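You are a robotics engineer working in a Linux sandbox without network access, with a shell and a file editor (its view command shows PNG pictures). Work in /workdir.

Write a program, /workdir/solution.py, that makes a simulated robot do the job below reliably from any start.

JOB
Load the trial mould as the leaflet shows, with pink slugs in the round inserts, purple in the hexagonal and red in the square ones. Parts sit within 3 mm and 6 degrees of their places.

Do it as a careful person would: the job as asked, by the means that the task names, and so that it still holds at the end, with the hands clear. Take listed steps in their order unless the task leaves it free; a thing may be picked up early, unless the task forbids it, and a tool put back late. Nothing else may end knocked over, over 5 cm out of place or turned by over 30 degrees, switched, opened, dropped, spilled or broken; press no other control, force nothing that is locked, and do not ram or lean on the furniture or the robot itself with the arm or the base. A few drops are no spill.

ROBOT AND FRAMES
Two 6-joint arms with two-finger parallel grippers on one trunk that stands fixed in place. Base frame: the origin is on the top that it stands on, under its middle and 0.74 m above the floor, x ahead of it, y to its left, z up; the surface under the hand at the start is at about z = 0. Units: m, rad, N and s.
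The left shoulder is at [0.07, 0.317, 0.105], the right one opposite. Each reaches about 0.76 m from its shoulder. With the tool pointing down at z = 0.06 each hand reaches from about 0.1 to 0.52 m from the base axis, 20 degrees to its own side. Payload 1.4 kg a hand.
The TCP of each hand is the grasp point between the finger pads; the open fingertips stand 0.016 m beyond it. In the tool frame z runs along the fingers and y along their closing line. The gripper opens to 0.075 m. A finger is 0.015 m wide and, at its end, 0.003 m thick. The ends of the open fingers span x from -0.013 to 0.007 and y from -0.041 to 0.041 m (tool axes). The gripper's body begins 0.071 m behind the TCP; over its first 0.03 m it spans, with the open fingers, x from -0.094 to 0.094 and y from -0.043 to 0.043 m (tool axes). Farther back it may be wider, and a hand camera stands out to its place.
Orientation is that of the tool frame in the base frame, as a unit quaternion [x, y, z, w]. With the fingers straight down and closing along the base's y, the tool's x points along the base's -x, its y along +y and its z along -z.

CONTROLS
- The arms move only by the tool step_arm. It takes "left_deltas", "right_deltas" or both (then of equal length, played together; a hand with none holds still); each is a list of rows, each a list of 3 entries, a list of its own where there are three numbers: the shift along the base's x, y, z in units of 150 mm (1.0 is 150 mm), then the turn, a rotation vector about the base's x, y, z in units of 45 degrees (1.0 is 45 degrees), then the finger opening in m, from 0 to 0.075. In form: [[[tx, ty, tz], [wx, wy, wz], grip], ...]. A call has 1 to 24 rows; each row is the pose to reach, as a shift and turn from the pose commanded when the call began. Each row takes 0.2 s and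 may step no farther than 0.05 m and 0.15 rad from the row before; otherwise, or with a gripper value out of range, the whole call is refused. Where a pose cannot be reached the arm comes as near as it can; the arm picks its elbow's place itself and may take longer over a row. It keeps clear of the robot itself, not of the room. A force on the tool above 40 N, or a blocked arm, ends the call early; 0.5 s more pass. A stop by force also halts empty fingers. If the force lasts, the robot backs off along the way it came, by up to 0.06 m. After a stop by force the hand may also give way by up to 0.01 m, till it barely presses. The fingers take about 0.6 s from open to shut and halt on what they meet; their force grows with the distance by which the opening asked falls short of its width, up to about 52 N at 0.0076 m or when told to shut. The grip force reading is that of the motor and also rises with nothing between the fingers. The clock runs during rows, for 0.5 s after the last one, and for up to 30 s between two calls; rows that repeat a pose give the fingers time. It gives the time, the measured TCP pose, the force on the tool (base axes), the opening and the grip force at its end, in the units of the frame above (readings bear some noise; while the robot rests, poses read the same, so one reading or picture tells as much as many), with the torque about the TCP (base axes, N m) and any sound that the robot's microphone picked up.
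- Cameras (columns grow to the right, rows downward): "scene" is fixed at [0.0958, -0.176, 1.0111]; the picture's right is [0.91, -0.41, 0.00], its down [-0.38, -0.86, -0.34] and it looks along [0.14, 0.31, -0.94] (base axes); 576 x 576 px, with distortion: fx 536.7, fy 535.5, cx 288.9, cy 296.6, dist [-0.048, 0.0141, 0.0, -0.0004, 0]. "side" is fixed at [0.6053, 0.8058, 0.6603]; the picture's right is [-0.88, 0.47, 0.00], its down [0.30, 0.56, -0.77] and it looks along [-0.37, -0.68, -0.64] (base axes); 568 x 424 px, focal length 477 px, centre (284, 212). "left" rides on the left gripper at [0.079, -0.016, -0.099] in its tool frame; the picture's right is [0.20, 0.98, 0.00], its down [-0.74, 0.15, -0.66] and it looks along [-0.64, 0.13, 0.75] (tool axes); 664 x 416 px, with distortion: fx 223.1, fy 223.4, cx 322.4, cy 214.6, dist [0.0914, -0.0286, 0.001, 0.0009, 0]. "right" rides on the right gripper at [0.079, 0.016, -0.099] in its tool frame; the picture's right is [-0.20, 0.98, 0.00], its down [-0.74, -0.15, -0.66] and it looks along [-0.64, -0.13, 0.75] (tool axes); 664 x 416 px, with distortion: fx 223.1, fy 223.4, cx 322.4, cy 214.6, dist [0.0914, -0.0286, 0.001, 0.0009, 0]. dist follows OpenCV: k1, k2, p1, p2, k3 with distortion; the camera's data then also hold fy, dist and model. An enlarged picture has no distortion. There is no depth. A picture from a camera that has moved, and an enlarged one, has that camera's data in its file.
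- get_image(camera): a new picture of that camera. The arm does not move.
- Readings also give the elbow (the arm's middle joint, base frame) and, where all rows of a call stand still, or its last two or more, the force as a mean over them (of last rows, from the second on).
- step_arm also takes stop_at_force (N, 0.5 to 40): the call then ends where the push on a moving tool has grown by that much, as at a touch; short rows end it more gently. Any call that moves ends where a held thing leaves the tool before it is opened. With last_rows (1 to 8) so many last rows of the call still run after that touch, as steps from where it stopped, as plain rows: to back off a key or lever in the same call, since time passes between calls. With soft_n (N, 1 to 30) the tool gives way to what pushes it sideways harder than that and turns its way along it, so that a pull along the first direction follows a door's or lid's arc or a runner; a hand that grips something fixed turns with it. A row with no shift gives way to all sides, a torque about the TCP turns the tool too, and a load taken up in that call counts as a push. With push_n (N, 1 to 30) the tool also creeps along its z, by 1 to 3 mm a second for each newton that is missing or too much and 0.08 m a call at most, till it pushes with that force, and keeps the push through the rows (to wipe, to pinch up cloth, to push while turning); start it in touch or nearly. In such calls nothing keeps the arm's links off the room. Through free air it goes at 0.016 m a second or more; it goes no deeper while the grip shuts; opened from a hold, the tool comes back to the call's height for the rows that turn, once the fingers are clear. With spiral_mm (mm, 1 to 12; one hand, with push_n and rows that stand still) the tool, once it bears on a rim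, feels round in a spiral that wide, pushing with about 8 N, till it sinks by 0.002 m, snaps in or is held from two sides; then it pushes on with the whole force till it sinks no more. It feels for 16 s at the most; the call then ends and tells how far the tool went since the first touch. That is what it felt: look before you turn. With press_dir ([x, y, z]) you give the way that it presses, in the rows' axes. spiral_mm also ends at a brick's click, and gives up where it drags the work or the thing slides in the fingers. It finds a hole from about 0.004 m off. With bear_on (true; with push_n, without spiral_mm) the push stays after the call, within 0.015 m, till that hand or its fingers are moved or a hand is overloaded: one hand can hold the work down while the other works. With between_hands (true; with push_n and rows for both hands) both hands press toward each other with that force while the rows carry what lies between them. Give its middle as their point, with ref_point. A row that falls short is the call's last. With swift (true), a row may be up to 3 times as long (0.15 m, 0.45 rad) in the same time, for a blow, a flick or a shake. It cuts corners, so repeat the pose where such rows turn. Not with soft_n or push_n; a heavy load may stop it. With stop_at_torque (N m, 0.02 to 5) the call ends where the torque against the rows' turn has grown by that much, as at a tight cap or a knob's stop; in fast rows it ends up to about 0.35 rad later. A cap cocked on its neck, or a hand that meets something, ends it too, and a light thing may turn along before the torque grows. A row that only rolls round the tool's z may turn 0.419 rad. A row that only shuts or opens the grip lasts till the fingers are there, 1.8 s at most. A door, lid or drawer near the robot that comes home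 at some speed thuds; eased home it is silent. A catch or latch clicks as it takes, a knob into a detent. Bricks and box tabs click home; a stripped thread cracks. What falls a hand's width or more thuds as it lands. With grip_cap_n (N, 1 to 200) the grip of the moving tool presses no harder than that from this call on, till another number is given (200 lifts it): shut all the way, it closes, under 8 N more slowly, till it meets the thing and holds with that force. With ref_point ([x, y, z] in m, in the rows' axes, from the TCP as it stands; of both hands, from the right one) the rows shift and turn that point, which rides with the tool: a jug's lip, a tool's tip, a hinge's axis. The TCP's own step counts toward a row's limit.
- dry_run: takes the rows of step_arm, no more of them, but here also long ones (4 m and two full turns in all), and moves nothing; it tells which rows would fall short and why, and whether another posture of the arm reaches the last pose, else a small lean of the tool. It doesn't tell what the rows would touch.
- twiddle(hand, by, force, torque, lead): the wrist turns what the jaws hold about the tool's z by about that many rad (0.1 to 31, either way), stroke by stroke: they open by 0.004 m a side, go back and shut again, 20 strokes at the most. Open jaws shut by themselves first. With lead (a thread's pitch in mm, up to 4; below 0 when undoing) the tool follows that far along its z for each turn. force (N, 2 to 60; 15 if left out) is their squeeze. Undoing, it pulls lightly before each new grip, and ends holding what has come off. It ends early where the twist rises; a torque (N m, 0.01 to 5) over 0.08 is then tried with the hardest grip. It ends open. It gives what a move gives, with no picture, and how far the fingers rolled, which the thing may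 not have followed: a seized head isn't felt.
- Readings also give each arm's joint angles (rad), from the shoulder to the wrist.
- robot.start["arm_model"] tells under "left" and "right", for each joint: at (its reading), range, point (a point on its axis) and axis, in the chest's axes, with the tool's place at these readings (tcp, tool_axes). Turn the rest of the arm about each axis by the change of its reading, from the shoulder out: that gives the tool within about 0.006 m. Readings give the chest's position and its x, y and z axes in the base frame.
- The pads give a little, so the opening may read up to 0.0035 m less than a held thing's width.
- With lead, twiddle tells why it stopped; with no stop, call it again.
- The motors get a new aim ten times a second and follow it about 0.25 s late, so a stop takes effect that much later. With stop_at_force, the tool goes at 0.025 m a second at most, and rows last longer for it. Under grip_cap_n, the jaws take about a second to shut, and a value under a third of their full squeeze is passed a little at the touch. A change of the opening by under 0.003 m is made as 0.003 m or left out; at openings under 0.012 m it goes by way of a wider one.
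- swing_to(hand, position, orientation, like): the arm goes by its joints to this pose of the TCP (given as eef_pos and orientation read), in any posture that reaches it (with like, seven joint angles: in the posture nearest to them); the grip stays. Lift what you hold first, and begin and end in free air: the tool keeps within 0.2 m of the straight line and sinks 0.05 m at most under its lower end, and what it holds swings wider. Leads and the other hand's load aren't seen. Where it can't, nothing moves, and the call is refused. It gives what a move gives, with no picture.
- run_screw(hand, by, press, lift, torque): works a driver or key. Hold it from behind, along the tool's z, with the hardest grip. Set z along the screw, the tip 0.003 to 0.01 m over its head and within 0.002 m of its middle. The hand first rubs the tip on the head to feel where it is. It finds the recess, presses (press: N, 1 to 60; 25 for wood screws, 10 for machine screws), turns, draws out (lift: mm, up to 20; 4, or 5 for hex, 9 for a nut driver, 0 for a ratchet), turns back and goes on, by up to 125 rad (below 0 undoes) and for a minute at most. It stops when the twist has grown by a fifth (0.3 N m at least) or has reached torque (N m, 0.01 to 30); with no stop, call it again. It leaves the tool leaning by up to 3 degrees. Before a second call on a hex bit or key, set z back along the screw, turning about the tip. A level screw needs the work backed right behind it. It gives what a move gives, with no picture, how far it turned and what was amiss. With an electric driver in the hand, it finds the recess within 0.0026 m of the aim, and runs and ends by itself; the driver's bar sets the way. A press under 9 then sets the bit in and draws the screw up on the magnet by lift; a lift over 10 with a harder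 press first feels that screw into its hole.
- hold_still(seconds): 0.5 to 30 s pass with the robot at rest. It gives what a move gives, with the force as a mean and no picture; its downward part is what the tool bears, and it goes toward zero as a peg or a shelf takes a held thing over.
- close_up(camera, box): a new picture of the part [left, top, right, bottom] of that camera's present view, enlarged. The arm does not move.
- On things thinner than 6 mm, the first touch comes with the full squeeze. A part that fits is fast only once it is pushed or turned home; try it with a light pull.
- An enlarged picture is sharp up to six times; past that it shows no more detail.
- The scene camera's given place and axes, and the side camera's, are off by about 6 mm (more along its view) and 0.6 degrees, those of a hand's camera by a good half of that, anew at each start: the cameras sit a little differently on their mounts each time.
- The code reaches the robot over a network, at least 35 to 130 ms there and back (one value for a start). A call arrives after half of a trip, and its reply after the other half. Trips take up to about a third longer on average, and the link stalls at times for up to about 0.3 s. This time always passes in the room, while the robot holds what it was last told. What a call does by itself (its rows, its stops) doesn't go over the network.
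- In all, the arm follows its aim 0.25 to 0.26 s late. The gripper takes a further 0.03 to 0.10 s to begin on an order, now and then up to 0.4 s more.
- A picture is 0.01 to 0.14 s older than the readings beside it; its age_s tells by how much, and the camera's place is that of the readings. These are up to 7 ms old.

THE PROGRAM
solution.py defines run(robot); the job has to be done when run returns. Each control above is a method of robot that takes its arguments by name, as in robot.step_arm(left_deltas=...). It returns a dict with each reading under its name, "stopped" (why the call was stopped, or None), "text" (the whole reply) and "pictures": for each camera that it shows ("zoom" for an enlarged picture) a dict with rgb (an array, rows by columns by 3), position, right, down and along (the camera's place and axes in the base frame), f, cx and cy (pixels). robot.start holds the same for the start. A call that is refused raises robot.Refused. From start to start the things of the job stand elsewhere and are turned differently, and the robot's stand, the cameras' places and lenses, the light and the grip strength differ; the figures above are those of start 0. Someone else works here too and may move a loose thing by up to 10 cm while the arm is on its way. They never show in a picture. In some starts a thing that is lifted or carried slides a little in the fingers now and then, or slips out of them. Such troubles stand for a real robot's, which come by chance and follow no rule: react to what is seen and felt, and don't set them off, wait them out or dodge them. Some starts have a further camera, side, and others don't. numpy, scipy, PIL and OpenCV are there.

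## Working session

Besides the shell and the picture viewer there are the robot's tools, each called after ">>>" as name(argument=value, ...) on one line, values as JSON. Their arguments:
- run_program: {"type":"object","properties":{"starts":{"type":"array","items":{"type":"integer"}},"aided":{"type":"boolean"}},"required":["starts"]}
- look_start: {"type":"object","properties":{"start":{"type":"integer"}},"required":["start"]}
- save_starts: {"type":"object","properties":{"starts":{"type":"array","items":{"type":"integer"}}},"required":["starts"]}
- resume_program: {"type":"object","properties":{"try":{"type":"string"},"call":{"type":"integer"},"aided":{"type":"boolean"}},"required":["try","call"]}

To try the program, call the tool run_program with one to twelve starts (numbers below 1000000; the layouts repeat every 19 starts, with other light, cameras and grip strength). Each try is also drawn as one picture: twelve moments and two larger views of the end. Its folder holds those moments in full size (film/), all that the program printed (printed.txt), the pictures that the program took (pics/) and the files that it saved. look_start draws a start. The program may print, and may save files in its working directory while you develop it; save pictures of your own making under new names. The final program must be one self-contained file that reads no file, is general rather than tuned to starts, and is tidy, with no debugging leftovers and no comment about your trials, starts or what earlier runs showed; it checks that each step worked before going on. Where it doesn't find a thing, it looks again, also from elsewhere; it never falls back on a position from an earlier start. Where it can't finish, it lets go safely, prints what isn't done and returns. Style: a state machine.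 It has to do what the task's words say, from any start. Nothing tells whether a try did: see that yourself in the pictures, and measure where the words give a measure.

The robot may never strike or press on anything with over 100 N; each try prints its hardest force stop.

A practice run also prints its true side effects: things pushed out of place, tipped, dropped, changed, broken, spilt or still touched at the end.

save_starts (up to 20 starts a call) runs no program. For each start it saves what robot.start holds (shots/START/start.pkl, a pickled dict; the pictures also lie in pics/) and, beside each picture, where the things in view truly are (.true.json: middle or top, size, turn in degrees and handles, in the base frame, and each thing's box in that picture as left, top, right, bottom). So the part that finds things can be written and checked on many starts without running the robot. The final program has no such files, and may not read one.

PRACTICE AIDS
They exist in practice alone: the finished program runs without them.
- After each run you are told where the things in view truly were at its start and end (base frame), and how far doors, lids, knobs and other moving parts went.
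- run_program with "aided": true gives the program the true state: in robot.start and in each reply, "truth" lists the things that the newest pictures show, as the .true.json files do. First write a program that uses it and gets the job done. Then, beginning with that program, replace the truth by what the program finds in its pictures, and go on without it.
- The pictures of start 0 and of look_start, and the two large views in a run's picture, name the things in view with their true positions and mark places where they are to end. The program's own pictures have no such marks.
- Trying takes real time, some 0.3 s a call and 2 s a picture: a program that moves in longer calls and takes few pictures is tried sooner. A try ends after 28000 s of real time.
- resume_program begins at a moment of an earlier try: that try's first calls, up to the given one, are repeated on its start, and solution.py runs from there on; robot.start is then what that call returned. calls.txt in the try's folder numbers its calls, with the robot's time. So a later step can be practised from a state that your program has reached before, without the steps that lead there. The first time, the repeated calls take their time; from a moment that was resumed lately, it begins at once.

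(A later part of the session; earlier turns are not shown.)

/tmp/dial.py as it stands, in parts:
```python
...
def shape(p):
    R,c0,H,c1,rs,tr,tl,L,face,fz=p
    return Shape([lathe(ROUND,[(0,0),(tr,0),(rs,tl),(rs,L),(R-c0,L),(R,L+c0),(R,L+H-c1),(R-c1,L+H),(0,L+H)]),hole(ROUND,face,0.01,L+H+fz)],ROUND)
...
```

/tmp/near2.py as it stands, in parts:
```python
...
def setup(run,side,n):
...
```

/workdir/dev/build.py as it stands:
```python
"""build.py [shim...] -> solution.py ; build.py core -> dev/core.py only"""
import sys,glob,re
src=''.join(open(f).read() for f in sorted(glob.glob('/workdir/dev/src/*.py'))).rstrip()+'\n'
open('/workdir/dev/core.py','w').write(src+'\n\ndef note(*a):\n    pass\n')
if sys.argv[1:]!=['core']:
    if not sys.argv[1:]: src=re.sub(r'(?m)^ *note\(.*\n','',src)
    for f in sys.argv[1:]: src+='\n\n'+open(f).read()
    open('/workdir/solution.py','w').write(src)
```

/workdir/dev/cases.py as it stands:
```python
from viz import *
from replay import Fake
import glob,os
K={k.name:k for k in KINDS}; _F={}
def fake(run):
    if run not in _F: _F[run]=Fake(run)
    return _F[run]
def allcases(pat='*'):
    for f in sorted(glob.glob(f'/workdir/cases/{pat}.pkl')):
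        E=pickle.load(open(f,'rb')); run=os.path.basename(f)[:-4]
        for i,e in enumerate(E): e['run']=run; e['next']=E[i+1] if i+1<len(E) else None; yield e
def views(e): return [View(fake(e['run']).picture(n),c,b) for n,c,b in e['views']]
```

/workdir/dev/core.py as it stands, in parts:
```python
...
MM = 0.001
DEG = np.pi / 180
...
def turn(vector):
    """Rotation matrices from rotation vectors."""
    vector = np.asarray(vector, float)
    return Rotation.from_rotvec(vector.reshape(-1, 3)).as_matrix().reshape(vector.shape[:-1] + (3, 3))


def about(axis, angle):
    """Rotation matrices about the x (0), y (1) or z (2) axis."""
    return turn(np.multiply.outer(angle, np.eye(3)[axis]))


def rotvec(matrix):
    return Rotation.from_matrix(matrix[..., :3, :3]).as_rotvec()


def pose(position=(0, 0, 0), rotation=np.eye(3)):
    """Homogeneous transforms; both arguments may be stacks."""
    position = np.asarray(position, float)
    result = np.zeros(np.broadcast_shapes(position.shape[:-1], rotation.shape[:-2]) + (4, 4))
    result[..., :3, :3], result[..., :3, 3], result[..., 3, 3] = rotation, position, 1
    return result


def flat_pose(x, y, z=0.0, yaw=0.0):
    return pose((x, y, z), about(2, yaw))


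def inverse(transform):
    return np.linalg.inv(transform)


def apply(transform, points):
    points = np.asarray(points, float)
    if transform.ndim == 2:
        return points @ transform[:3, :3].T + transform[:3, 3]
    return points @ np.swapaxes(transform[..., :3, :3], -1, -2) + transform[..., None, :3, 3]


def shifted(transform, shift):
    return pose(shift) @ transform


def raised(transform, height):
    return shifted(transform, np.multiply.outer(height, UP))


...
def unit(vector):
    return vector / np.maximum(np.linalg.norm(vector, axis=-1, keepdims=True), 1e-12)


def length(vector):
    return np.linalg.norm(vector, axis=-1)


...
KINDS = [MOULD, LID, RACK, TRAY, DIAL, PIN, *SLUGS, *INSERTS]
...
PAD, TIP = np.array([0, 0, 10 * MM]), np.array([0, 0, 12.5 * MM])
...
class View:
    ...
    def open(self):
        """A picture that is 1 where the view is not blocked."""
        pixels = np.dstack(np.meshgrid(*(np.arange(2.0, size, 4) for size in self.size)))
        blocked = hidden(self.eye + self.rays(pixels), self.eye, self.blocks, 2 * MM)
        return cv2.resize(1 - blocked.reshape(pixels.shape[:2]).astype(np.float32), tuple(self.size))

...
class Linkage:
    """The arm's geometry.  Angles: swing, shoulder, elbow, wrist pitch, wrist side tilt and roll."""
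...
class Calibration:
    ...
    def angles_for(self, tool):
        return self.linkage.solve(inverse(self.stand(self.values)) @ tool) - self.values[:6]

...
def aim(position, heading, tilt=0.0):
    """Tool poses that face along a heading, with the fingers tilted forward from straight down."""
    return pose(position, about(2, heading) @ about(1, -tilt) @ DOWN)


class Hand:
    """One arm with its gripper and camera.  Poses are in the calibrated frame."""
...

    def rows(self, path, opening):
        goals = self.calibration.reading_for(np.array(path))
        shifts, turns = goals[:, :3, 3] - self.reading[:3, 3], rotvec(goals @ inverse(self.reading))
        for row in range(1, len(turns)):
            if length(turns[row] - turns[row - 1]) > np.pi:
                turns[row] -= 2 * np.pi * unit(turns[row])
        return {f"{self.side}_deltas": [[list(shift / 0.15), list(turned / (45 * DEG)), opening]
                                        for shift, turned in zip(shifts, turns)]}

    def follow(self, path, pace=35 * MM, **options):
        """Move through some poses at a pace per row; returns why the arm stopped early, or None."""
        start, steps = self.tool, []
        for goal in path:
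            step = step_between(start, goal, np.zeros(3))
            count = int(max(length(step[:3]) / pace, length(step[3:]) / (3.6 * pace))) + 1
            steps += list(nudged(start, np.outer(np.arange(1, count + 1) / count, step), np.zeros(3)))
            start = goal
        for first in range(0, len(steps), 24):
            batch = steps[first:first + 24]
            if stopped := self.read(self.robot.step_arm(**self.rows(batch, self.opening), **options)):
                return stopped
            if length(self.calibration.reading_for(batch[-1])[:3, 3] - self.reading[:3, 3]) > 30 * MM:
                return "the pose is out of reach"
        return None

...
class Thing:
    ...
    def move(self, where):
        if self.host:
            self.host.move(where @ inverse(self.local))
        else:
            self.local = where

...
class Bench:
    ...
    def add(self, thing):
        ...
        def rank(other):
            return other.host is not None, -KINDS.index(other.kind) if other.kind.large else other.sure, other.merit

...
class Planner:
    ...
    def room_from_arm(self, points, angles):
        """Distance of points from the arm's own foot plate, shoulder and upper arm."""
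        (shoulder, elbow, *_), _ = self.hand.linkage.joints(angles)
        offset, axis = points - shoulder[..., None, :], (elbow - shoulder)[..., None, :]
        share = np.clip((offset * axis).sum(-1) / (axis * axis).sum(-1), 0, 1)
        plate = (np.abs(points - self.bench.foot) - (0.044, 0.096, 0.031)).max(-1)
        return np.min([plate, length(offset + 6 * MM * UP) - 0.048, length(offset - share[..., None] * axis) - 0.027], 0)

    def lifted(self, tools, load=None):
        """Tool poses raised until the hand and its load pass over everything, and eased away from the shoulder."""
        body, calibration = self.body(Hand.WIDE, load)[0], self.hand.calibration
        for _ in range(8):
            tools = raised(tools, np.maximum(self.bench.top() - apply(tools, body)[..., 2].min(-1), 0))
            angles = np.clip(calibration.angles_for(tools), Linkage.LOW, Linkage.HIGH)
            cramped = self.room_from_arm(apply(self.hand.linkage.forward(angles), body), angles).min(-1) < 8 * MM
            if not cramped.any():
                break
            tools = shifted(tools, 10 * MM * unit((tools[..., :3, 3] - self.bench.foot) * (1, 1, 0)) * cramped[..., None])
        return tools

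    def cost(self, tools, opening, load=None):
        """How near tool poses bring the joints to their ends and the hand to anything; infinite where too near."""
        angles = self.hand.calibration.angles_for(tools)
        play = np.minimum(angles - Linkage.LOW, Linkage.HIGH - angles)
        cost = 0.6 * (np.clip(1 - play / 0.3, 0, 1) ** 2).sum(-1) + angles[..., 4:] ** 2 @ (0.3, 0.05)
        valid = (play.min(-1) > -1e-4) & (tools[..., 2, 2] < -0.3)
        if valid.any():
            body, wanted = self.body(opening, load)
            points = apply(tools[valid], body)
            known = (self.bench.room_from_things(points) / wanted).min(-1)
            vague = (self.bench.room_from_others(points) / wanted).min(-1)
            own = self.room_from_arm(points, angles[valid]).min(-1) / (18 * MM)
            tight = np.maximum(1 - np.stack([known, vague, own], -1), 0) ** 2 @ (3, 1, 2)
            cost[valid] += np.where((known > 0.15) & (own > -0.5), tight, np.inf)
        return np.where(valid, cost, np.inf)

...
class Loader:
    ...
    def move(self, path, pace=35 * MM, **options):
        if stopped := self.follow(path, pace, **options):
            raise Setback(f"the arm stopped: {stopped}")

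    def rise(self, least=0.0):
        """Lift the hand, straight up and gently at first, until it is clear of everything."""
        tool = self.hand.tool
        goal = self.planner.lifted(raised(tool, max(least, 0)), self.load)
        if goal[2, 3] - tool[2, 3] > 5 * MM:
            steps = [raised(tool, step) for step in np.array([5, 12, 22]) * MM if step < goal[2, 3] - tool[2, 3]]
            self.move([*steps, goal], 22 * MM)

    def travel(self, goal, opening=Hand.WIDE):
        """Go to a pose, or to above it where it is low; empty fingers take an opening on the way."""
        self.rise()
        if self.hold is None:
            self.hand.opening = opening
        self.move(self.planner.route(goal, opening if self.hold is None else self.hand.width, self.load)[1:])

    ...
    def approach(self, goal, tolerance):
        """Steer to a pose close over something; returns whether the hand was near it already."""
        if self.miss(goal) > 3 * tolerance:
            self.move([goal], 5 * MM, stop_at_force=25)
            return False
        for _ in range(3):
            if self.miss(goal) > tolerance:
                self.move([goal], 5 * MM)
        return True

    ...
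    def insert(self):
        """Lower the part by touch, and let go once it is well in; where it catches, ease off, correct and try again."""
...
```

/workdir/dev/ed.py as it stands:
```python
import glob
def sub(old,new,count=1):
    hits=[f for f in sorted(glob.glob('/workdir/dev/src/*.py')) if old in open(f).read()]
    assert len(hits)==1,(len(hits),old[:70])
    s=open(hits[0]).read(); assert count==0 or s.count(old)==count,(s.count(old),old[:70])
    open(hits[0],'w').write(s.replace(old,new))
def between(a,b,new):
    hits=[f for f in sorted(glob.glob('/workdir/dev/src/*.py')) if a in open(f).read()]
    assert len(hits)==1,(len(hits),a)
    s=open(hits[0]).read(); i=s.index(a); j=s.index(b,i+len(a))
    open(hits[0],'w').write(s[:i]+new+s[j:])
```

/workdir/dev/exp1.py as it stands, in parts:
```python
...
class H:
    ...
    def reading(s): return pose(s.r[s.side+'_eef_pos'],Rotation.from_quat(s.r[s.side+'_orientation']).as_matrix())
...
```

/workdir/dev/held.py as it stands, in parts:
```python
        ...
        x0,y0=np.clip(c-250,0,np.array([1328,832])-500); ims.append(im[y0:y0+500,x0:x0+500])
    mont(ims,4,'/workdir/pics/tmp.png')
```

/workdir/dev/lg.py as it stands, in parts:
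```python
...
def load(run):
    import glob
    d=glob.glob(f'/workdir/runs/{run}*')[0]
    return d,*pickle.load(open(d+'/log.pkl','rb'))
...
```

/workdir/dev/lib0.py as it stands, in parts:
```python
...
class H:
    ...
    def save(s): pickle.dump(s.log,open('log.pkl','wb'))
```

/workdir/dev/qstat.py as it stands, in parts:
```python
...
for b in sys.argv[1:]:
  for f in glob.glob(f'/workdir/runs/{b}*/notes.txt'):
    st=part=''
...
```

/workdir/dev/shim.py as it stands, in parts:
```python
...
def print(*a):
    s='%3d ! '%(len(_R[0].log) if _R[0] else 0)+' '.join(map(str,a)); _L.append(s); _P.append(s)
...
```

View /workdir/runs/025_start319/film.png

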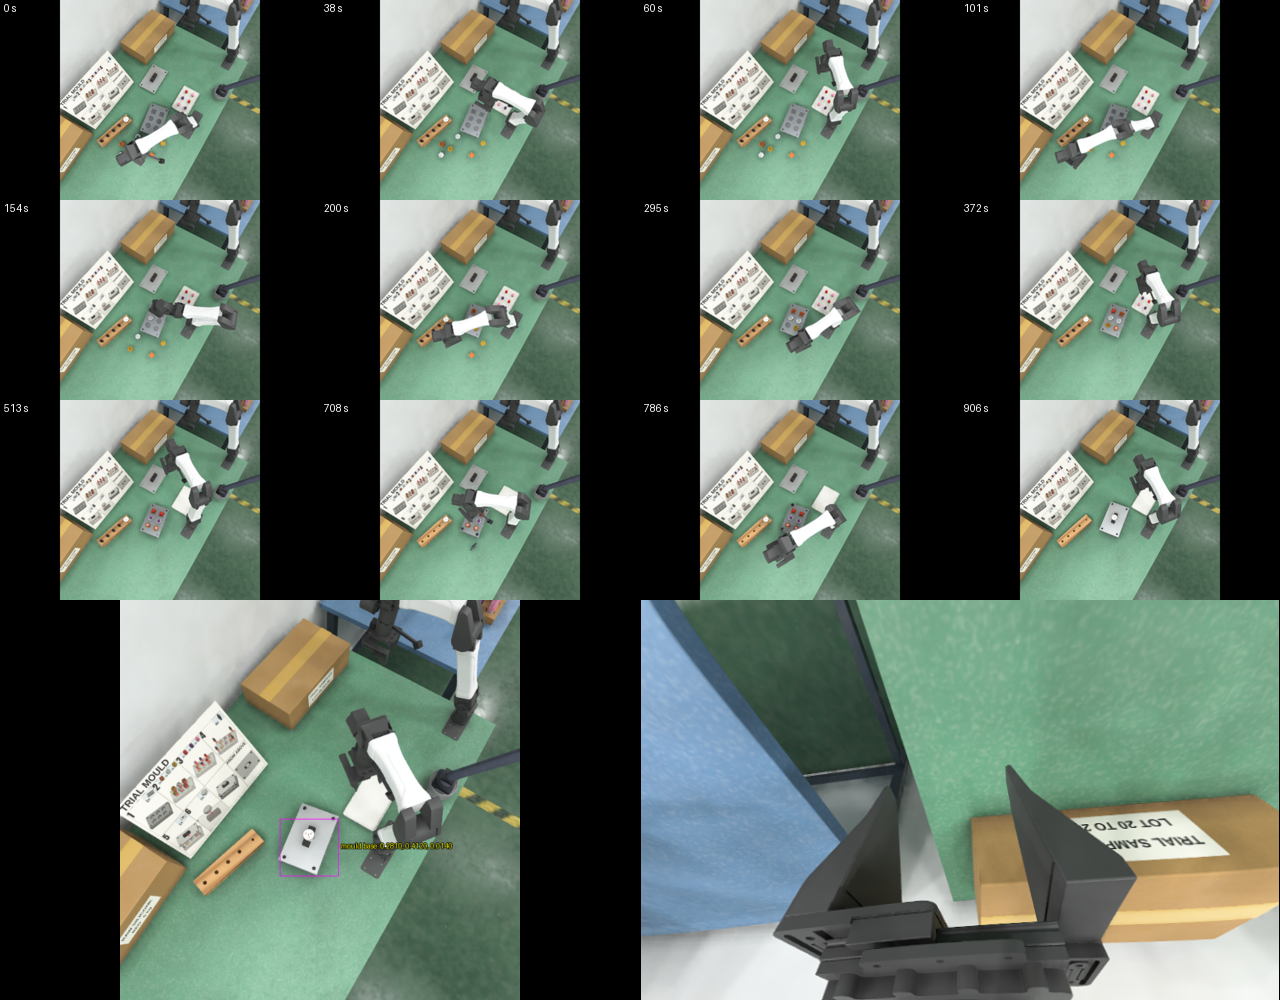

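```bash
cd /workdir && cat dev/lg.py | head -30; python dev/lg.py 025_start319 594 609 | cut -c1-260; python - <<'E'
import sys; sys.path.insert(0,'/workdir/dev')
from lg import load
import numpy as np
np.set_printoptions(precision=3,suppress=True,linewidth=170)
d,S,L=load('025_start319')[:3] if len(load('025_start319'))>2 else (None,*load('025_start319'))
for n in (598,600,602):
    print(L[n-1][1]); print(L[n-1][2]['text'][:700])
d,S,L=load('025_start313')[:3]
print(L[570][2]); 
for r in list(L[570][1].values())[0]: print(np.array(r[0])*.15,np.array(r[1])*np.pi/4)
E
```

```text
import pickle,sys,numpy as np
def load(run):
    import glob
    d=glob.glob(f'/workdir/runs/{run}*')[0]
    return d,*pickle.load(open(d+'/log.pkl','rb'))
if __name__=='__main__':
    d,S,log=load(sys.argv[1])
    for n in range(int(sys.argv[2]),int(sys.argv[3])+1):
        name,kw,r=log[n-1]
        if isinstance(r,str): print(n,name,'REFUSED',r); continue
        sd=[k for k in kw if k.endswith('_deltas')]
        if name=='step_arm':
            s=sd[0][:-7]; rows=kw[sd[0]]
            print(n,len(rows),np.round(np.array(rows[-1][0])*150,1),np.round(np.array(rows[-1][1])*45,1),'g%.0f'%(rows[-1][2]*1e3),{k:v for k,v in kw.items() if k not in sd},'->',np.round(np.array(r[s+'_eef_pos'])*1e3,1),r[s+'_contact_force'],r[s+'_grip_width'],r['stopped'] or '')
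        elif name=='dry_run': print(n,'dry',r['text'][:200])
        else: print(n,name)
def files(d,log):
    import glob,os
    fs=sorted((f for f in glob.glob(d+'/pics/*.png') if not os.path.basename(f).startswith('000')),key=lambda f:int(os.path.basename(f).split('_')[0]))
    ns=[n+1 for n,(name,kw,r) in enumerate(log) if not isinstance(r,str) and r.get('pictures')]
    return dict(zip(ns,fs))
594 dry every row is in reach
595 dry every row is in reach
596 13 [-10.4 139.4 -32.8] [-36.4  -0.2  20.9] g32 {} -> [198.  632.6  76.9] [-0.9, -3.2, -0.3] 0.0323 
597 close_up
598 17 [-14.8 -48.9 -45.2] [-14.2   3.7  -0.3] g32 {'stop_at_force': 25} -> [183.4 583.4  33.1] [0.5, 0.1, 1.1] 0.0323 
599 close_up
600 3 [ 1.2  2.1 -3.6] [-0.1 -0.2 -0.3] g32 {'stop_at_force': 25} -> [184.3 585.3  28.3] [-1.3, 0.4, -0.3] 0.0323 
601 close_up
602 3 [ 1.1  1.3 -0. ] [ 0.4 -0.3 -0. ] g32 {'stop_at_force': 25} -> [184.2 585.2  27.4] [0.0, -0.1, 0.0] 0.0323 
603 close_up
604 3 [1.2 1.8 0.6] [ 0.3 -0.2 -0.1] g32 {'stop_at_force': 25} -> [185.7 587.7  28.6] [-0.7, 1.6, -0.3] 0.0323 
605 close_up
606 4 [-0.3 -1.5  0.4] [-0.2  0.   0. ] g32 {'stop_at_force': 25} -> [186.  586.5  28.2] [0.9, 3.7, -0.1] 0.0323 
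607 close_up
608 3 [-0.8  0.2  0.7] [0.2 0.3 0. ] g32 {'stop_at_force': 25} -> [185.8 586.9  28.5] [-1.4, -2.9, 0.0] 0.0323 
609 7 [25.7 80.  68.9] [21.4 -6.4 -0. ] g32 {} -> [212.  667.6  98.3] [1.1, 4.2, 1.1] 0.0323 
{'left_deltas': [[[np.float64(-0.006547521820250794), np.float64(-0.021725992443478358), np.float64(-0.015741673603208533)], [np.float64(-0.021240719796643697), np.float64(0.00561883481661613), np.float64(-0.0004357641929615774)], np.float64(0.031861674725971)], [[np.float64(-0.012258235872364964), np.float64(-0.04064245697255646), np.float64(-0.03270175192359217)], [np.float64(-0.0400461848744439), np.float64(0.01051309242736156), np.float64(-0.0008727597259031148)], np.float64(0.031861674725971)], [[np.float64(-0.017349283829612615), np.float64(-0.057474398812494464), np.float64(-0.05071413229546638)], [np.float64(-0.05699662558612765), np.float64(0.014857705636176662), np.float64(-0.0013124869225367695)], np.float64(0.031861674725971)], [[np.float64(-0.022542601103574533), np.float64(-0.07464551290093491), np.float64(-0.06875814954594005)], [np.float64(-0.07417025034522434), np.float64(0.01927123606809867), np.float64(-0.0017541394647779764)], np.float64(0.031861674725971)], [[np.float64(-0.027836422388503222), np.float64(-0.0921505595460522), np.float64(-0.08682252749708584)], [np.float64(-0.0915637804408085), np.float64(0.023752453127615727), np.float64(-0.002197500566628922)], np.float64(0.031861674725971)], [[np.float64(-0.033228926112510715), np.float64(-0.10998407697384804), np.float64(-0.10489610246442765)], [np.float64(-0.10917400583973694), np.float64(0.028300152340014477), np.float64(-0.0026423632581775752)], np.float64(0.031861674725971)], [[np.float64(-0.03871823368602072), np.float64(-0.12814037849550414), np.float64(-0.1229678350991284)],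 [np.float64(-0.12699778238912973), np.float64(0.03291315458403755), np.float64(-0.0030885299941717246)], np.float64(0.031861674725971)], [[np.float64(-0.04430240870819502), np.float64(-0.14661354959219092), np.float64(-0.14102682253452728)], [np.float64(-0.1450320285279919), np.float64(0.03759030516806347), np.float64(-0.0035358122721016122)], np.float64(0.031861674725971)], [[np.float64(-0.049979456154003454), np.float64(-0.16539744499275794), np.float64(-0.15906231087963196)], [np.float64(-0.16327372154187794), np.float64(0.042330472761961), np.float64(-0.003984030260729876)], np.float64(0.031861674725971)], [[np.float64(-0.05574732156402733), np.float64(-0.1844856858183704), np.float64(-0.1770637080991319)], [np.float64(-0.1817198933907695), np.float64(0.047132548195501306), np.float64(-0.004433012439872709)], np.float64(0.031861674725971)], [[np.float64(-0.061603890258728665), np.float64(-0.2038716568670444), np.float64(-0.1950205973164072)], [np.float64(-0.2003676261367714), np.float64(0.05199544313301447), np.float64(-0.004882595252120799)], np.float64(0.031861674725971)], [[np.float64(-0.06754698659853065), np.float64(-0.22354850411013225), np.float64(-0.21292275057280124)], [np.float64(-0.21921404699487598), np.float64(0.05691808863284295), np.float64(-0.005332622767062548)], np.float64(0.031861674725971)], [[np.float64(-0.07357437331083591), np.float64(-0.24350913247236003), np.float64(-0.23076014307313886)], [np.float64(-0.23825632302695574), np.float64(0.06189943359910593), np.float64(-0.005782946358530384)], np.float64(0.031861674725971)], [[np.float64(-0.0796837509049799), np.float64(-0.26374620396665127), np.float64(-0.24852296794402845)], [np.float64(-0.2574916554962599), np.float64(0.06693844313231803), np.float64(-0.006233424395266268)], np.float64(0.031861674725971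)], [[np.float64(-0.08587275719604992), np.float64(-0.28425213625519863), np.float64(-0.2662016515278921)], [np.float64(-0.2769172738971513), np.float64(0.07203409678454734), np.float64(-0.006683921945391695)], np.float64(0.031861674725971)], [[np.float64(-0.09213896695858241), np.float64(-0.30501910170840585), np.float64(-0.2837868692318669)], [np.float64(-0.2965304296724518), np.float64(0.07718538672399682), np.float64(-0.00713431049498904)], np.float64(0.031861674725971)], [[np.float64(-0.09847989173122759), np.float64(-0.3260390270340937), np.float64(-0.3012695619467018)], [np.float64(-0.3163283896287955), np.float64(0.08239131581321794), np.float64(-0.007584467681090452)], np.float64(0.031861674725971)]], 'stop_at_force': 25}
clock: 683.6
left_eef_pos: [0.1834, 0.5834, 0.0331]
left_orientation: [-0.62, 0.747, -0.211, -0.112]
left_contact_force: [0.5, 0.1, 1.1]
left_torque: [-0.02, 0.05, 0.01]
left_grip_width: 0.0323
left_grip_force: 0.0
left_joint angles: [-1.285, 0.763, 0.0, 1.318, 1.494, 1.351, 0.052]
left_elbow: [0.1169, 0.4938, 0.2961]
right_eef_pos: [0.398, -0.2974, 0.1311]
right_orientation: [0.004, 1.0, 0.002, 0.001]
right_contact_force: [0.1, 0.2, 0.1]
right_torque: [-0.02, 0.0, 0.02]
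right_grip_width: 0.075
right_grip_force: 0.0
right_joint angles: [0.003, 0.433, 0.0, 1.271, 1.436, 1.567, 0.012]
right_elbow: [0.1909, -0.299, 0.345]
left joints allow a turn about the tool's z of: [2.094, -2.094]
chest pos
{'left_deltas': [[[np.float64(0.0031405570773020606), np.float64(0.006633042401716546), np.float64(-0.008805437260200888)], [np.float64(0.0007394288633553794), np.float64(-0.0019995628078014666), np.float64(-0.0018971961316191334)], np.float64(0.031861674725971)], [[np.float64(0.005505858284712284), np.float64(0.010595013714353268), np.float64(-0.01618721061039256)], [np.float64(-0.0008586907053276791), np.float64(-0.0032925815814950905), np.float64(-0.0038215199346353095)], np.float64(0.031861674725971)], [[np.float64(0.007706019570906294), np.float64(0.013944264276774348), np.float64(-0.023669198619058845)], [np.float64(-0.0027785258330417124), np.float64(-0.004477302789307689), np.float64(-0.0057722604346969976)], np.float64(0.031861674725971)]], 'stop_at_force': 25}
clock: 685.0
left_eef_pos: [0.1843, 0.5853, 0.0283]
left_orientation: [-0.618, 0.748, -0.213, -0.115]
left_contact_force: [-1.3, 0.4, -0.3]
left_torque: [-0.03, 0.02, 0.02]
left_grip_width: 0.0323
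left_grip_force: 0.2
left_joint angles: [-1.283, 0.785, 0.0, 1.302, 1.494, 1.351, 0.047]
left_elbow: [0.1189, 0.498, 0.2921]
right_eef_pos: [0.398, -0.2975, 0.1311]
right_orientation: [0.004, 1.0, 0.002, 0.001]
right_contact_force: [-0.6, 0.3, 0.2]
right_torque: [0.01, 0.0, 0.01]
right_grip_width: 0.075
right_grip_force: 0.0
right_joint angles: [0.003, 0.433, 0.0, 1.271, 1.436, 1.567, 0.012]
right_elbow: [0.1909, -0.299, 0.345]
left joints allow a turn about the tool's z of: [2.094, -2.094]
chest p
{'left_deltas': [[[np.float64(0.003769568623281002), np.float64(0.007189711655495312), np.float64(-0.002779432994581462)], [np.float64(0.006805520295894961), np.float64(-0.003271613773890217), np.float64(-0.0003153682815148339)], np.float64(0.031861674725971)], [[np.float64(0.005742873232369254), np.float64(0.008328023199764), np.float64(-0.0015160342324987974)], [np.float64(0.007919673790056585), np.float64(-0.004849625855678457), np.float64(-0.0006517220482383276)], np.float64(0.031861674725971)], [[np.float64(0.007550257887062503), np.float64(0.008861001504648266), np.float64(-0.00030795910825146916)], [np.float64(0.008693664573728674), np.float64(-0.00633606430257876), np.float64(-0.0010088682098401264)], np.float64(0.031861674725971)]], 'stop_at_force': 25}
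clock: 686.4
left_eef_pos: [0.1842, 0.5852, 0.0274]
left_orientation: [-0.618, 0.748, -0.213, -0.114]
left_contact_force: [0.0, -0.1, 0.0]
left_torque: [-0.03, 0.01, 0.01]
left_grip_width: 0.0323
left_grip_force: 0.1
left_joint angles: [-1.285, 0.784, 0.0, 1.306, 1.491, 1.351, 0.047]
left_elbow: [0.1181, 0.498, 0.2919]
right_eef_pos: [0.398, -0.2975, 0.1311]
right_orientation: [0.004, 1.0, 0.002, 0.001]
right_contact_force: [0.4, -0.6, 0.8]
right_torque: [-0.03, -0.01, -0.02]
right_grip_width: 0.075
right_grip_force: 0.0
right_joint angles: [0.003, 0.433, 0.0, 1.271, 1.436, 1.567, 0.012]
right_elbow: [0.1909, -0.299, 0.345]
left joints allow a turn about the tool's z of: [2.094, -2.094]
ches
row 21 steps farther than a row can; nothing moved
[ 0.016 -0.005  0.008] [ 0.006 -0.006 -0.019]
[ 0.032 -0.012  0.015] [ 0.012 -0.013 -0.038]
[ 0.05  -0.019  0.021] [ 0.016 -0.027 -0.056]
[ 0.069 -0.028  0.025] [ 0.02  -0.045 -0.075]
[ 0.086 -0.038  0.029] [ 0.023 -0.063 -0.093]
[ 0.104 -0.049  0.031] [ 0.025 -0.081 -0.111]
[ 0.121 -0.062  0.033] [ 0.026 -0.099 -0.13 ]
[ 0.137 -0.075  0.033] [ 0.026 -0.117 -0.148]
[ 0.152 -0.089  0.033] [ 0.026 -0.135 -0.166]
[ 0.167 -0.104  0.032] [ 0.025 -0.154 -0.183]
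[ 0.18  -0.12   0.029] [ 0.024 -0.172 -0.201]
[ 0.192 -0.137  0.026] [ 0.021 -0.191 -0.218]
[ 0.203 -0.154  0.022] [ 0.018 -0.209 -0.236]
[ 0.213 -0.172  0.018] [ 0.014 -0.228 -0.253]
[ 0.222 -0.191  0.012] [ 0.009 -0.247 -0.27 ]
[ 0.229 -0.209  0.006] [ 0.003 -0.266 -0.286]
[ 0.235 -0.228 -0.001] [-0.004 -0.285 -0.303]
[ 0.239 -0.248 -0.009] [-0.012 -0.304 -0.319]
[ 0.243 -0.267 -0.017] [-0.021 -0.325 -0.335]
[ 0.243 -0.286 -0.031] [-0.024 -0.332 -0.353]
[ 0.232 -0.296 -0.08 ] [ 0.024 -0.246 -0.379]
```

```bash
cd /workdir && cat > dev/ends.py <<'E'
"""ends.py BATCH -> pics/tmp.png : the end of each run, enlarged round the mould, with the last hand-camera picture"""
import sys,glob,os,numpy as np,cv2
from PIL import Image
tiles=[]
for d in sorted(sum((glob.glob(f'/workdir/runs/{b}*') for b in sys.argv[1:]),[])):
    im=np.array(Image.open(d+'/film.png').convert('RGB'))[600:,:640].astype(int)
    ys,xs=np.nonzero((im[...,0]>170)&(im[...,2]>170)&(im[...,1]<110))
    cx,cy=(int(np.median(xs)),int(np.median(ys))) if len(xs) else (320,200)
    pad=np.pad(im,((80,80),(80,80),(0,0))).astype(np.uint8)
    a=cv2.resize(pad[cy+10:cy+150,cx+10:cx+150],(220,220),interpolation=cv2.INTER_CUBIC)
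    fs=sorted(glob.glob(d+'/pics/*.png'),key=lambda f:int(os.path.basename(f).split('_')[0]))
    b=np.array(Image.open(fs[-1]).convert('RGB')); h,w=b.shape[:2]; b=cv2.resize(b[:,(w-h)//2:(w+h)//2],(220,220),interpolation=cv2.INTER_AREA)
    t=np.ascontiguousarray(np.hstack([a,b])); cv2.putText(t,os.path.basename(d)[9:],(4,16),0,.55,(255,255,0),2); tiles.append(t)
while len(tiles)%3: tiles.append(tiles[0]*0)
Image.fromarray(np.vstack([np.hstack(tiles[i:i+3]) for i in range(0,len(tiles),3)])).save('/workdir/pics/tmp.png')
E
python dev/ends.py 025
```

```text
(no output)
```

View /workdir/pics/tmp.png

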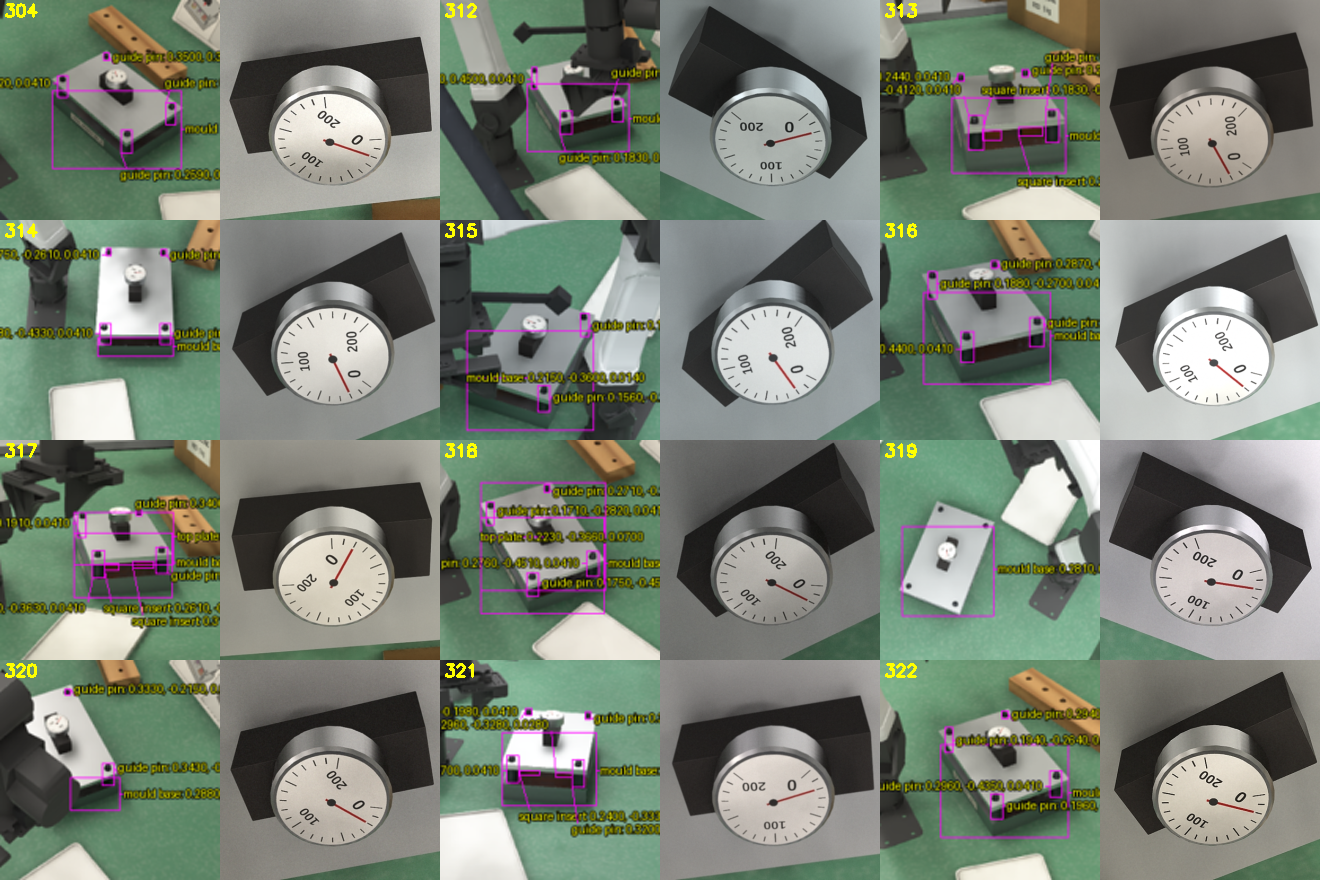

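```bash
cd /workdir && ls pics | head -60; ls runs | head -8; ls runs/001*/pics runs/002*/pics 2>/dev/null | head -40
```

```text
a.png
b.png
m0.png
m1.png
m2.png
m3.png
tmp.png
z0.png
z1.png
002_start0
003_start1
004_start1
005_start0
005_start14
005_start7
006_start1
007_start1
runs/002_start0/pics:
000_left.json
000_left.png
000_right.json
000_right.png
000_scene.json
000_scene.png
000_side.json
000_side.png
001_zoom.json
001_zoom.png
002_zoom.json
002_zoom.png
003_zoom.json
003_zoom.png
004_zoom.json
004_zoom.png
005_zoom.json
005_zoom.png
006_zoom.json
006_zoom.png
007_zoom.json
007_zoom.png
008_zoom.json
008_zoom.png
009_zoom.json
009_zoom.png
010_zoom.json
010_zoom.png
011_zoom.json
011_zoom.png
012_zoom.json
012_zoom.png
013_zoom.json
013_zoom.png
```

View /workdir/pics/z0.png

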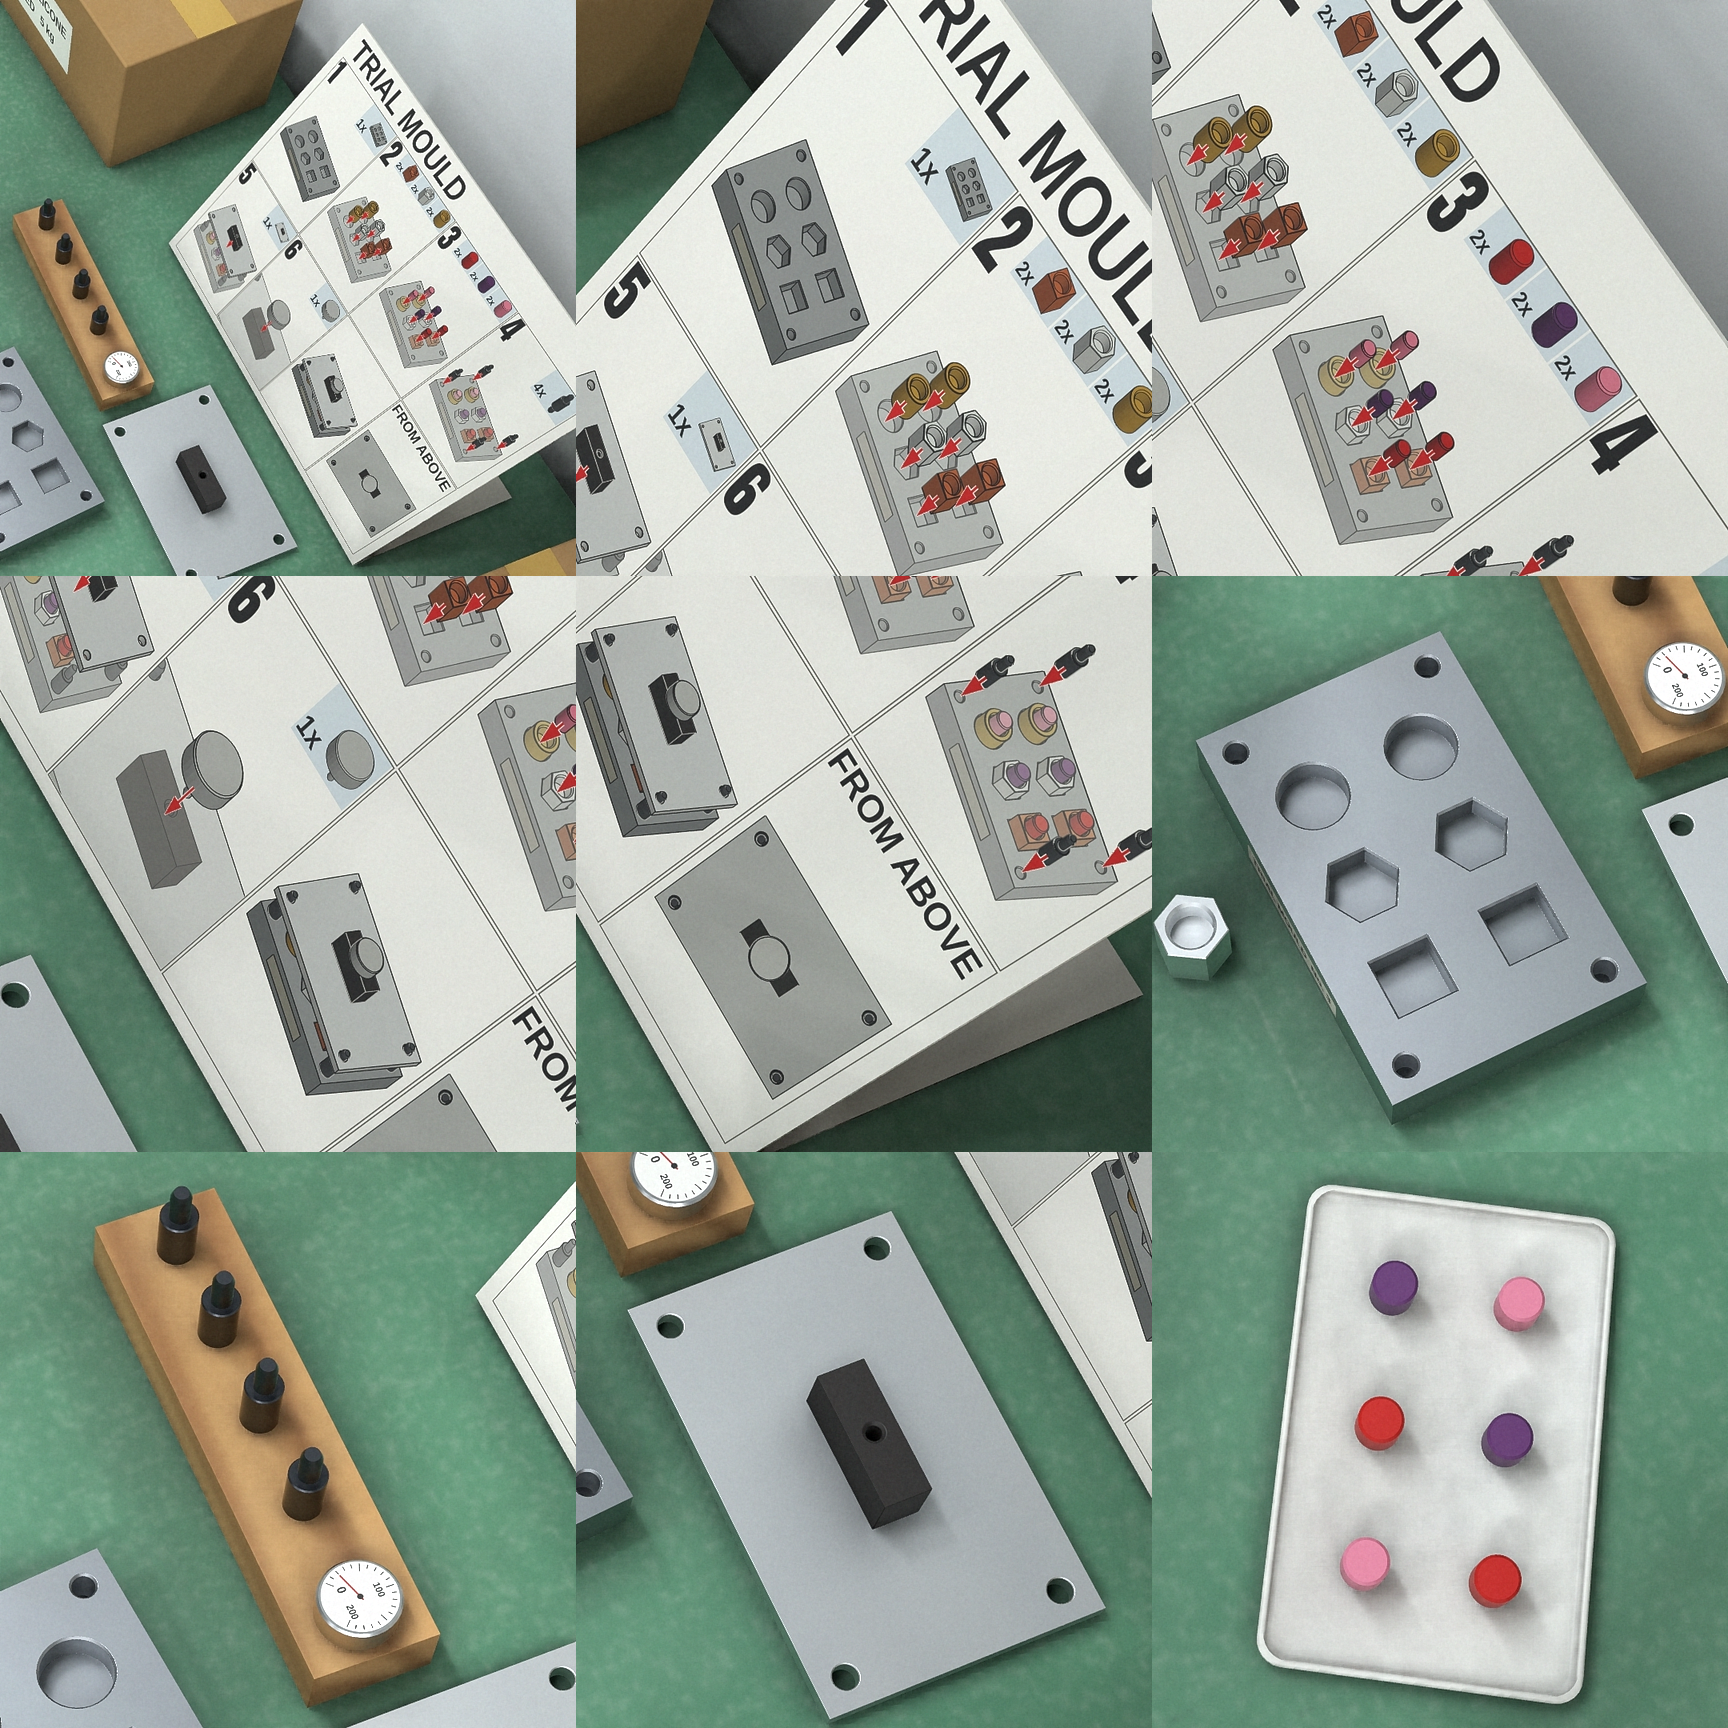

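```bash
cd /workdir && cp -r dev/src dev/src_025
cat > /tmp/e4.py <<'E'
import sys; sys.path.insert(0,'/workdir/dev')
from ed import *
sub('''    def rows(self, path, opening):''','''    def attainable(self, tools):
        """Tool poses, tilted forward about the pads as far as the wrist's pitch needs."""
        for _ in range(12):
            angles = self.calibration.angles_for(tools)
            excess = np.clip(angles[..., 3:4] - Linkage.HIGH[3], 0, 0.4)
            if excess.max() < 0.1 * DEG:
                break
            pads = pose((tools @ pose(PAD))[..., :3, 3])
            tools = pads @ pose(rotation=turn(-0.35 * excess * about(2, angles[..., 0])[..., 1])) @ inverse(pads) @ tools
        return tools

    def rows(self, path, opening):''')
sub('''        for goal in path:
            step = step_between''','''        for goal in self.attainable(np.array(path)):
            step = step_between''')
sub('''        """Steer to a pose close over something; returns whether the hand was near it already."""
''','''        """Steer to a pose close over something; returns whether the hand was near it already."""
        goal = self.hand.attainable(goal)
''')
between('''    def lifted(self, tools, load=None):''','''    def cost(self''','''    def lifted(self, tools, load=None):
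        """Tool poses raised until the hand and its load pass over everything, and eased away from the shoulder."""
        body, top = self.body(Hand.WIDE, load)[0], self.bench.top()
        for _ in range(10):
            tools = self.hand.attainable(tools)
            points = apply(tools, body)
            climb = np.maximum(top - points[..., 2].min(-1), 0)
            cramped = self.room_from_arm(points, self.hand.calibration.angles_for(tools)).min(-1) < 8 * MM
            if climb.max() < MM and not cramped.any():
                break
            outward = unit((tools[..., :3, 3] - self.bench.foot) * (1, 1, 0))
            tools = shifted(raised(tools, climb), 10 * MM * outward * (cramped & (climb < MM))[..., None])
        return tools

''')
sub('''            return other.host is not None, -KINDS.index(other.kind) if other.kind.large else other.sure, other.merit''',
'''            return other.host is not None, -KINDS.index(other.kind) * other.kind.large, other.sure, other.merit''')
E
python /tmp/e4.py && python dev/build.py core && cat > /tmp/t5.py <<'E'
import sys,time; sys.path.insert(0,'/workdir/dev'); sys.path.insert(0,'/tmp')
from near2 import *
L,hand,b,P=setup('023_start304','left',203)
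rng=np.random.default_rng(0); worst=[]
class Rb:
    def step_arm(s,left_deltas,**k):
        r=np.array([[*x[0],*x[1]] for x in left_deltas])*[.15,.15,.15,*[np.pi/4]*3]; r=np.vstack([np.zeros(6),r]); d=np.diff(r,axis=0)
        worst.append((length(d[:,:3]).max(),length(d[:,3:]).max()))
        T=pose(hand.reading[:3,3]+r[-1,:3],turn(r[-1,3:])@hand.reading[:3,:3])
        return {'left_eef_pos':T[:3,3],'left_orientation':Rotation.from_matrix(T[:3,:3]).as_quat(),'left_grip_width':.04}
hand.robot=Rb(); t=time.time(); n=0; errs=[]
while n<250:
    az=rng.uniform(-75,75)*DEG; T=flat_pose(*b.foot,az)@aim((rng.uniform(.1,.62),0,rng.uniform(.02,.06)),rng.uniform(-110,110)*DEG,rng.uniform(-30,55)*DEG)
    if not np.isfinite(P.cost(T[None],.04)[0]): continue
    n+=1; b.top=lambda h=rng.choice([.088,.1,.12]): h
    try: L.travel(T,.04)
    except Setback as e: print(e,(T[:3,3]-b.foot).round(2))
    U=hand.tool; errs.append((length((apply(U,PAD)-apply(T,PAD))[:2])/MM,length(rotvec(U@inverse(T)))/DEG,(apply(U,P.body(.075,None)[0])[:,2].min()-b.top())/MM))
    L.move([T],5*MM)
print(time.time()-t,np.percentile(worst,[50,90,99,100],axis=0).round(3)); print(np.percentile(errs,[0,1,10,50,90,99,100],axis=0))
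E
python /tmp/t5.py
```

```text
12.037496566772461 [[0.01 0.02]
 [0.03 0.1 ]
 [0.04 0.13]
 [0.05 0.18]]
[[  0.     0.   -60.28]
 [  0.     0.   -57.53]
 [  0.     0.    -0.28]
 [  0.     0.    -0.  ]
 [  0.36   8.8    0.  ]
 [ 38.66  20.18   0.  ]
 [ 48.84  32.44   0.38]]
```

```bash
cd /workdir && cat >> /tmp/t5.py <<'E'
print('---'); rng=np.random.default_rng(0); n=0
while n<250:
    az=rng.uniform(-75,75)*DEG; p=(rng.uniform(.1,.62),rng.uniform(.02,.06),rng.uniform(-110,110),rng.uniform(-30,55)); T=flat_pose(*b.foot,az)@aim((p[0],0,p[1]),p[2]*DEG,p[3]*DEG)
    if not np.isfinite(P.cost(T[None],.04)[0]): continue
    n+=1; b.top=lambda h=rng.choice([.088,.1,.12]): h
    A0=hand.calibration.angles_for(hand.tool); worst.clear(); L.rise(); w0=np.max(worst or [(0,0)],0); worst.clear(); L.travel(T,.04); w1=np.max(worst or [(0,0)],0); worst.clear(); U=hand.tool; L.move([T],5*MM)
    low=(apply(U,P.body(.075,None)[0])[:,2].min()-b.top())/MM
    if low<-3 or max(w0[0],w1[0])>.042 or max(w0[1],w1[1])>.14: print(np.round(p,2),'low %.0f'%low,w0.round(3),w1.round(3),A0,hand.calibration.angles_for(T),hand.calibration.angles_for(P.lifted(T)))
E
python /tmp/t5.py | sed -n '/---/,$p' | cut -c1-230
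```

```text
---
[ 0.58  0.02 50.38 48.83] low -60 [0.02 0.  ] [0.05 0.14] [0.74 0.41 1.65 1.03 0.08 1.03] [0.41 0.98 0.92 0.71 0.7  0.82] [0.41 1.1  0.24 1.26 0.7  0.82]
[ 0.47  0.02 56.75 13.58] low -0 [0.05 0.18] [0.04 0.12] [0.41 0.98 0.92 0.71 0.7  0.82] [-1.23  0.83  1.05  1.13  0.2   0.97] [-1.23  0.8   0.63  1.49  0.2   0.97]
[ 0.56  0.02 45.85 37.08] low -58 [0.02 0.  ] [0.05 0.14] [-0.27  0.01  2.06  0.97  0.17  1.04] [-0.29  0.92  0.96  0.82  0.49  0.78] [-0.29  1.06  0.24  1.4   0.49  0.78]
[  0.32   0.06 104.28  12.81] low -0 [0.04 0.18] [0.04 0.16] [-0.29  0.92  0.96  0.82  0.49  0.78] [0.92 0.22 1.82 1.15 0.22 1.81] [0.92 0.2  1.54 1.46 0.22 1.81]
[  0.57   0.03 -57.43  39.85] low -57 [0.02 0.  ] [0.04 0.1 ] [-1.04  0.61  1.34  1.2   0.06 -1.27] [ 0.68  1.13  0.51  1.15 -0.61 -1.01] [ 0.68  1.14  0.24  1.41 -0.61 -1.01]
[  0.54   0.03 -55.6   35.67] low -55 [0.02 0.  ] [0.03 0.08] [-0.18 -0.35  2.39  0.9  -0.25 -0.89] [-0.89  0.94  0.88  1.   -0.54 -0.98] [-0.89  1.11  0.24  1.46 -0.54 -0.98]
[ 0.17  0.05 -6.64 -2.3 ] low -0 [0.04 0.17] [0.03 0.12] [-0.89  0.94  0.88  1.   -0.54 -0.98] [ 0.88 -0.13  2.26  1.05  0.   -0.09] [ 0.88 -0.18  1.95  1.41  0.   -0.09]
[ 0.56  0.06 10.91 30.02] low -54 [0.02 0.  ] [0.03 0.1 ] [-0.47  0.55  1.49  0.94 -0.37 -1.14] [-0.84  0.91  0.82  0.89  0.1   0.18] [-0.84  1.09  0.24  1.3   0.1   0.18]
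[ 0.44  0.04 86.74 43.09] low -0 [0.04 0.18] [0.05 0.18] [-0.84  0.91  0.82  0.89  0.1   0.18] [-1.43  0.77  1.17  1.32  0.74  1.74] [-1.43  0.62  1.    1.5   0.74  1.74]
[ 0.12  0.03 74.06  9.96] low -0 [0.04 0.18] [0.05 0.18] [ 0.27  0.84  1.03  0.7  -0.08 -0.12] [-0.9  -0.61  2.59  1.09  0.16  1.17] [-0.9  -0.6   2.17  1.5   0.16  1.17]
[  0.58   0.02 -60.99  47.22] low -58 [0.02 0.04] [0.04 0.11] [ 0.76  0.97  0.86  1.38  0.26 -1.31] [-0.6   1.14  0.58  1.07 -0.76 -1.07] [-0.6   1.16  0.24  1.38 -0.76 -1.07]
[  0.53   0.03 -70.38  51.09] low -6 [0.02 0.  ] [0.02 0.09] [-0.23 -0.09  2.38  1.06 -0.08  0.35] [ 0.17  0.97  0.91  1.08 -0.88 -1.33] [ 0.17  1.04  0.39  1.49 -0.88 -1.33]
```

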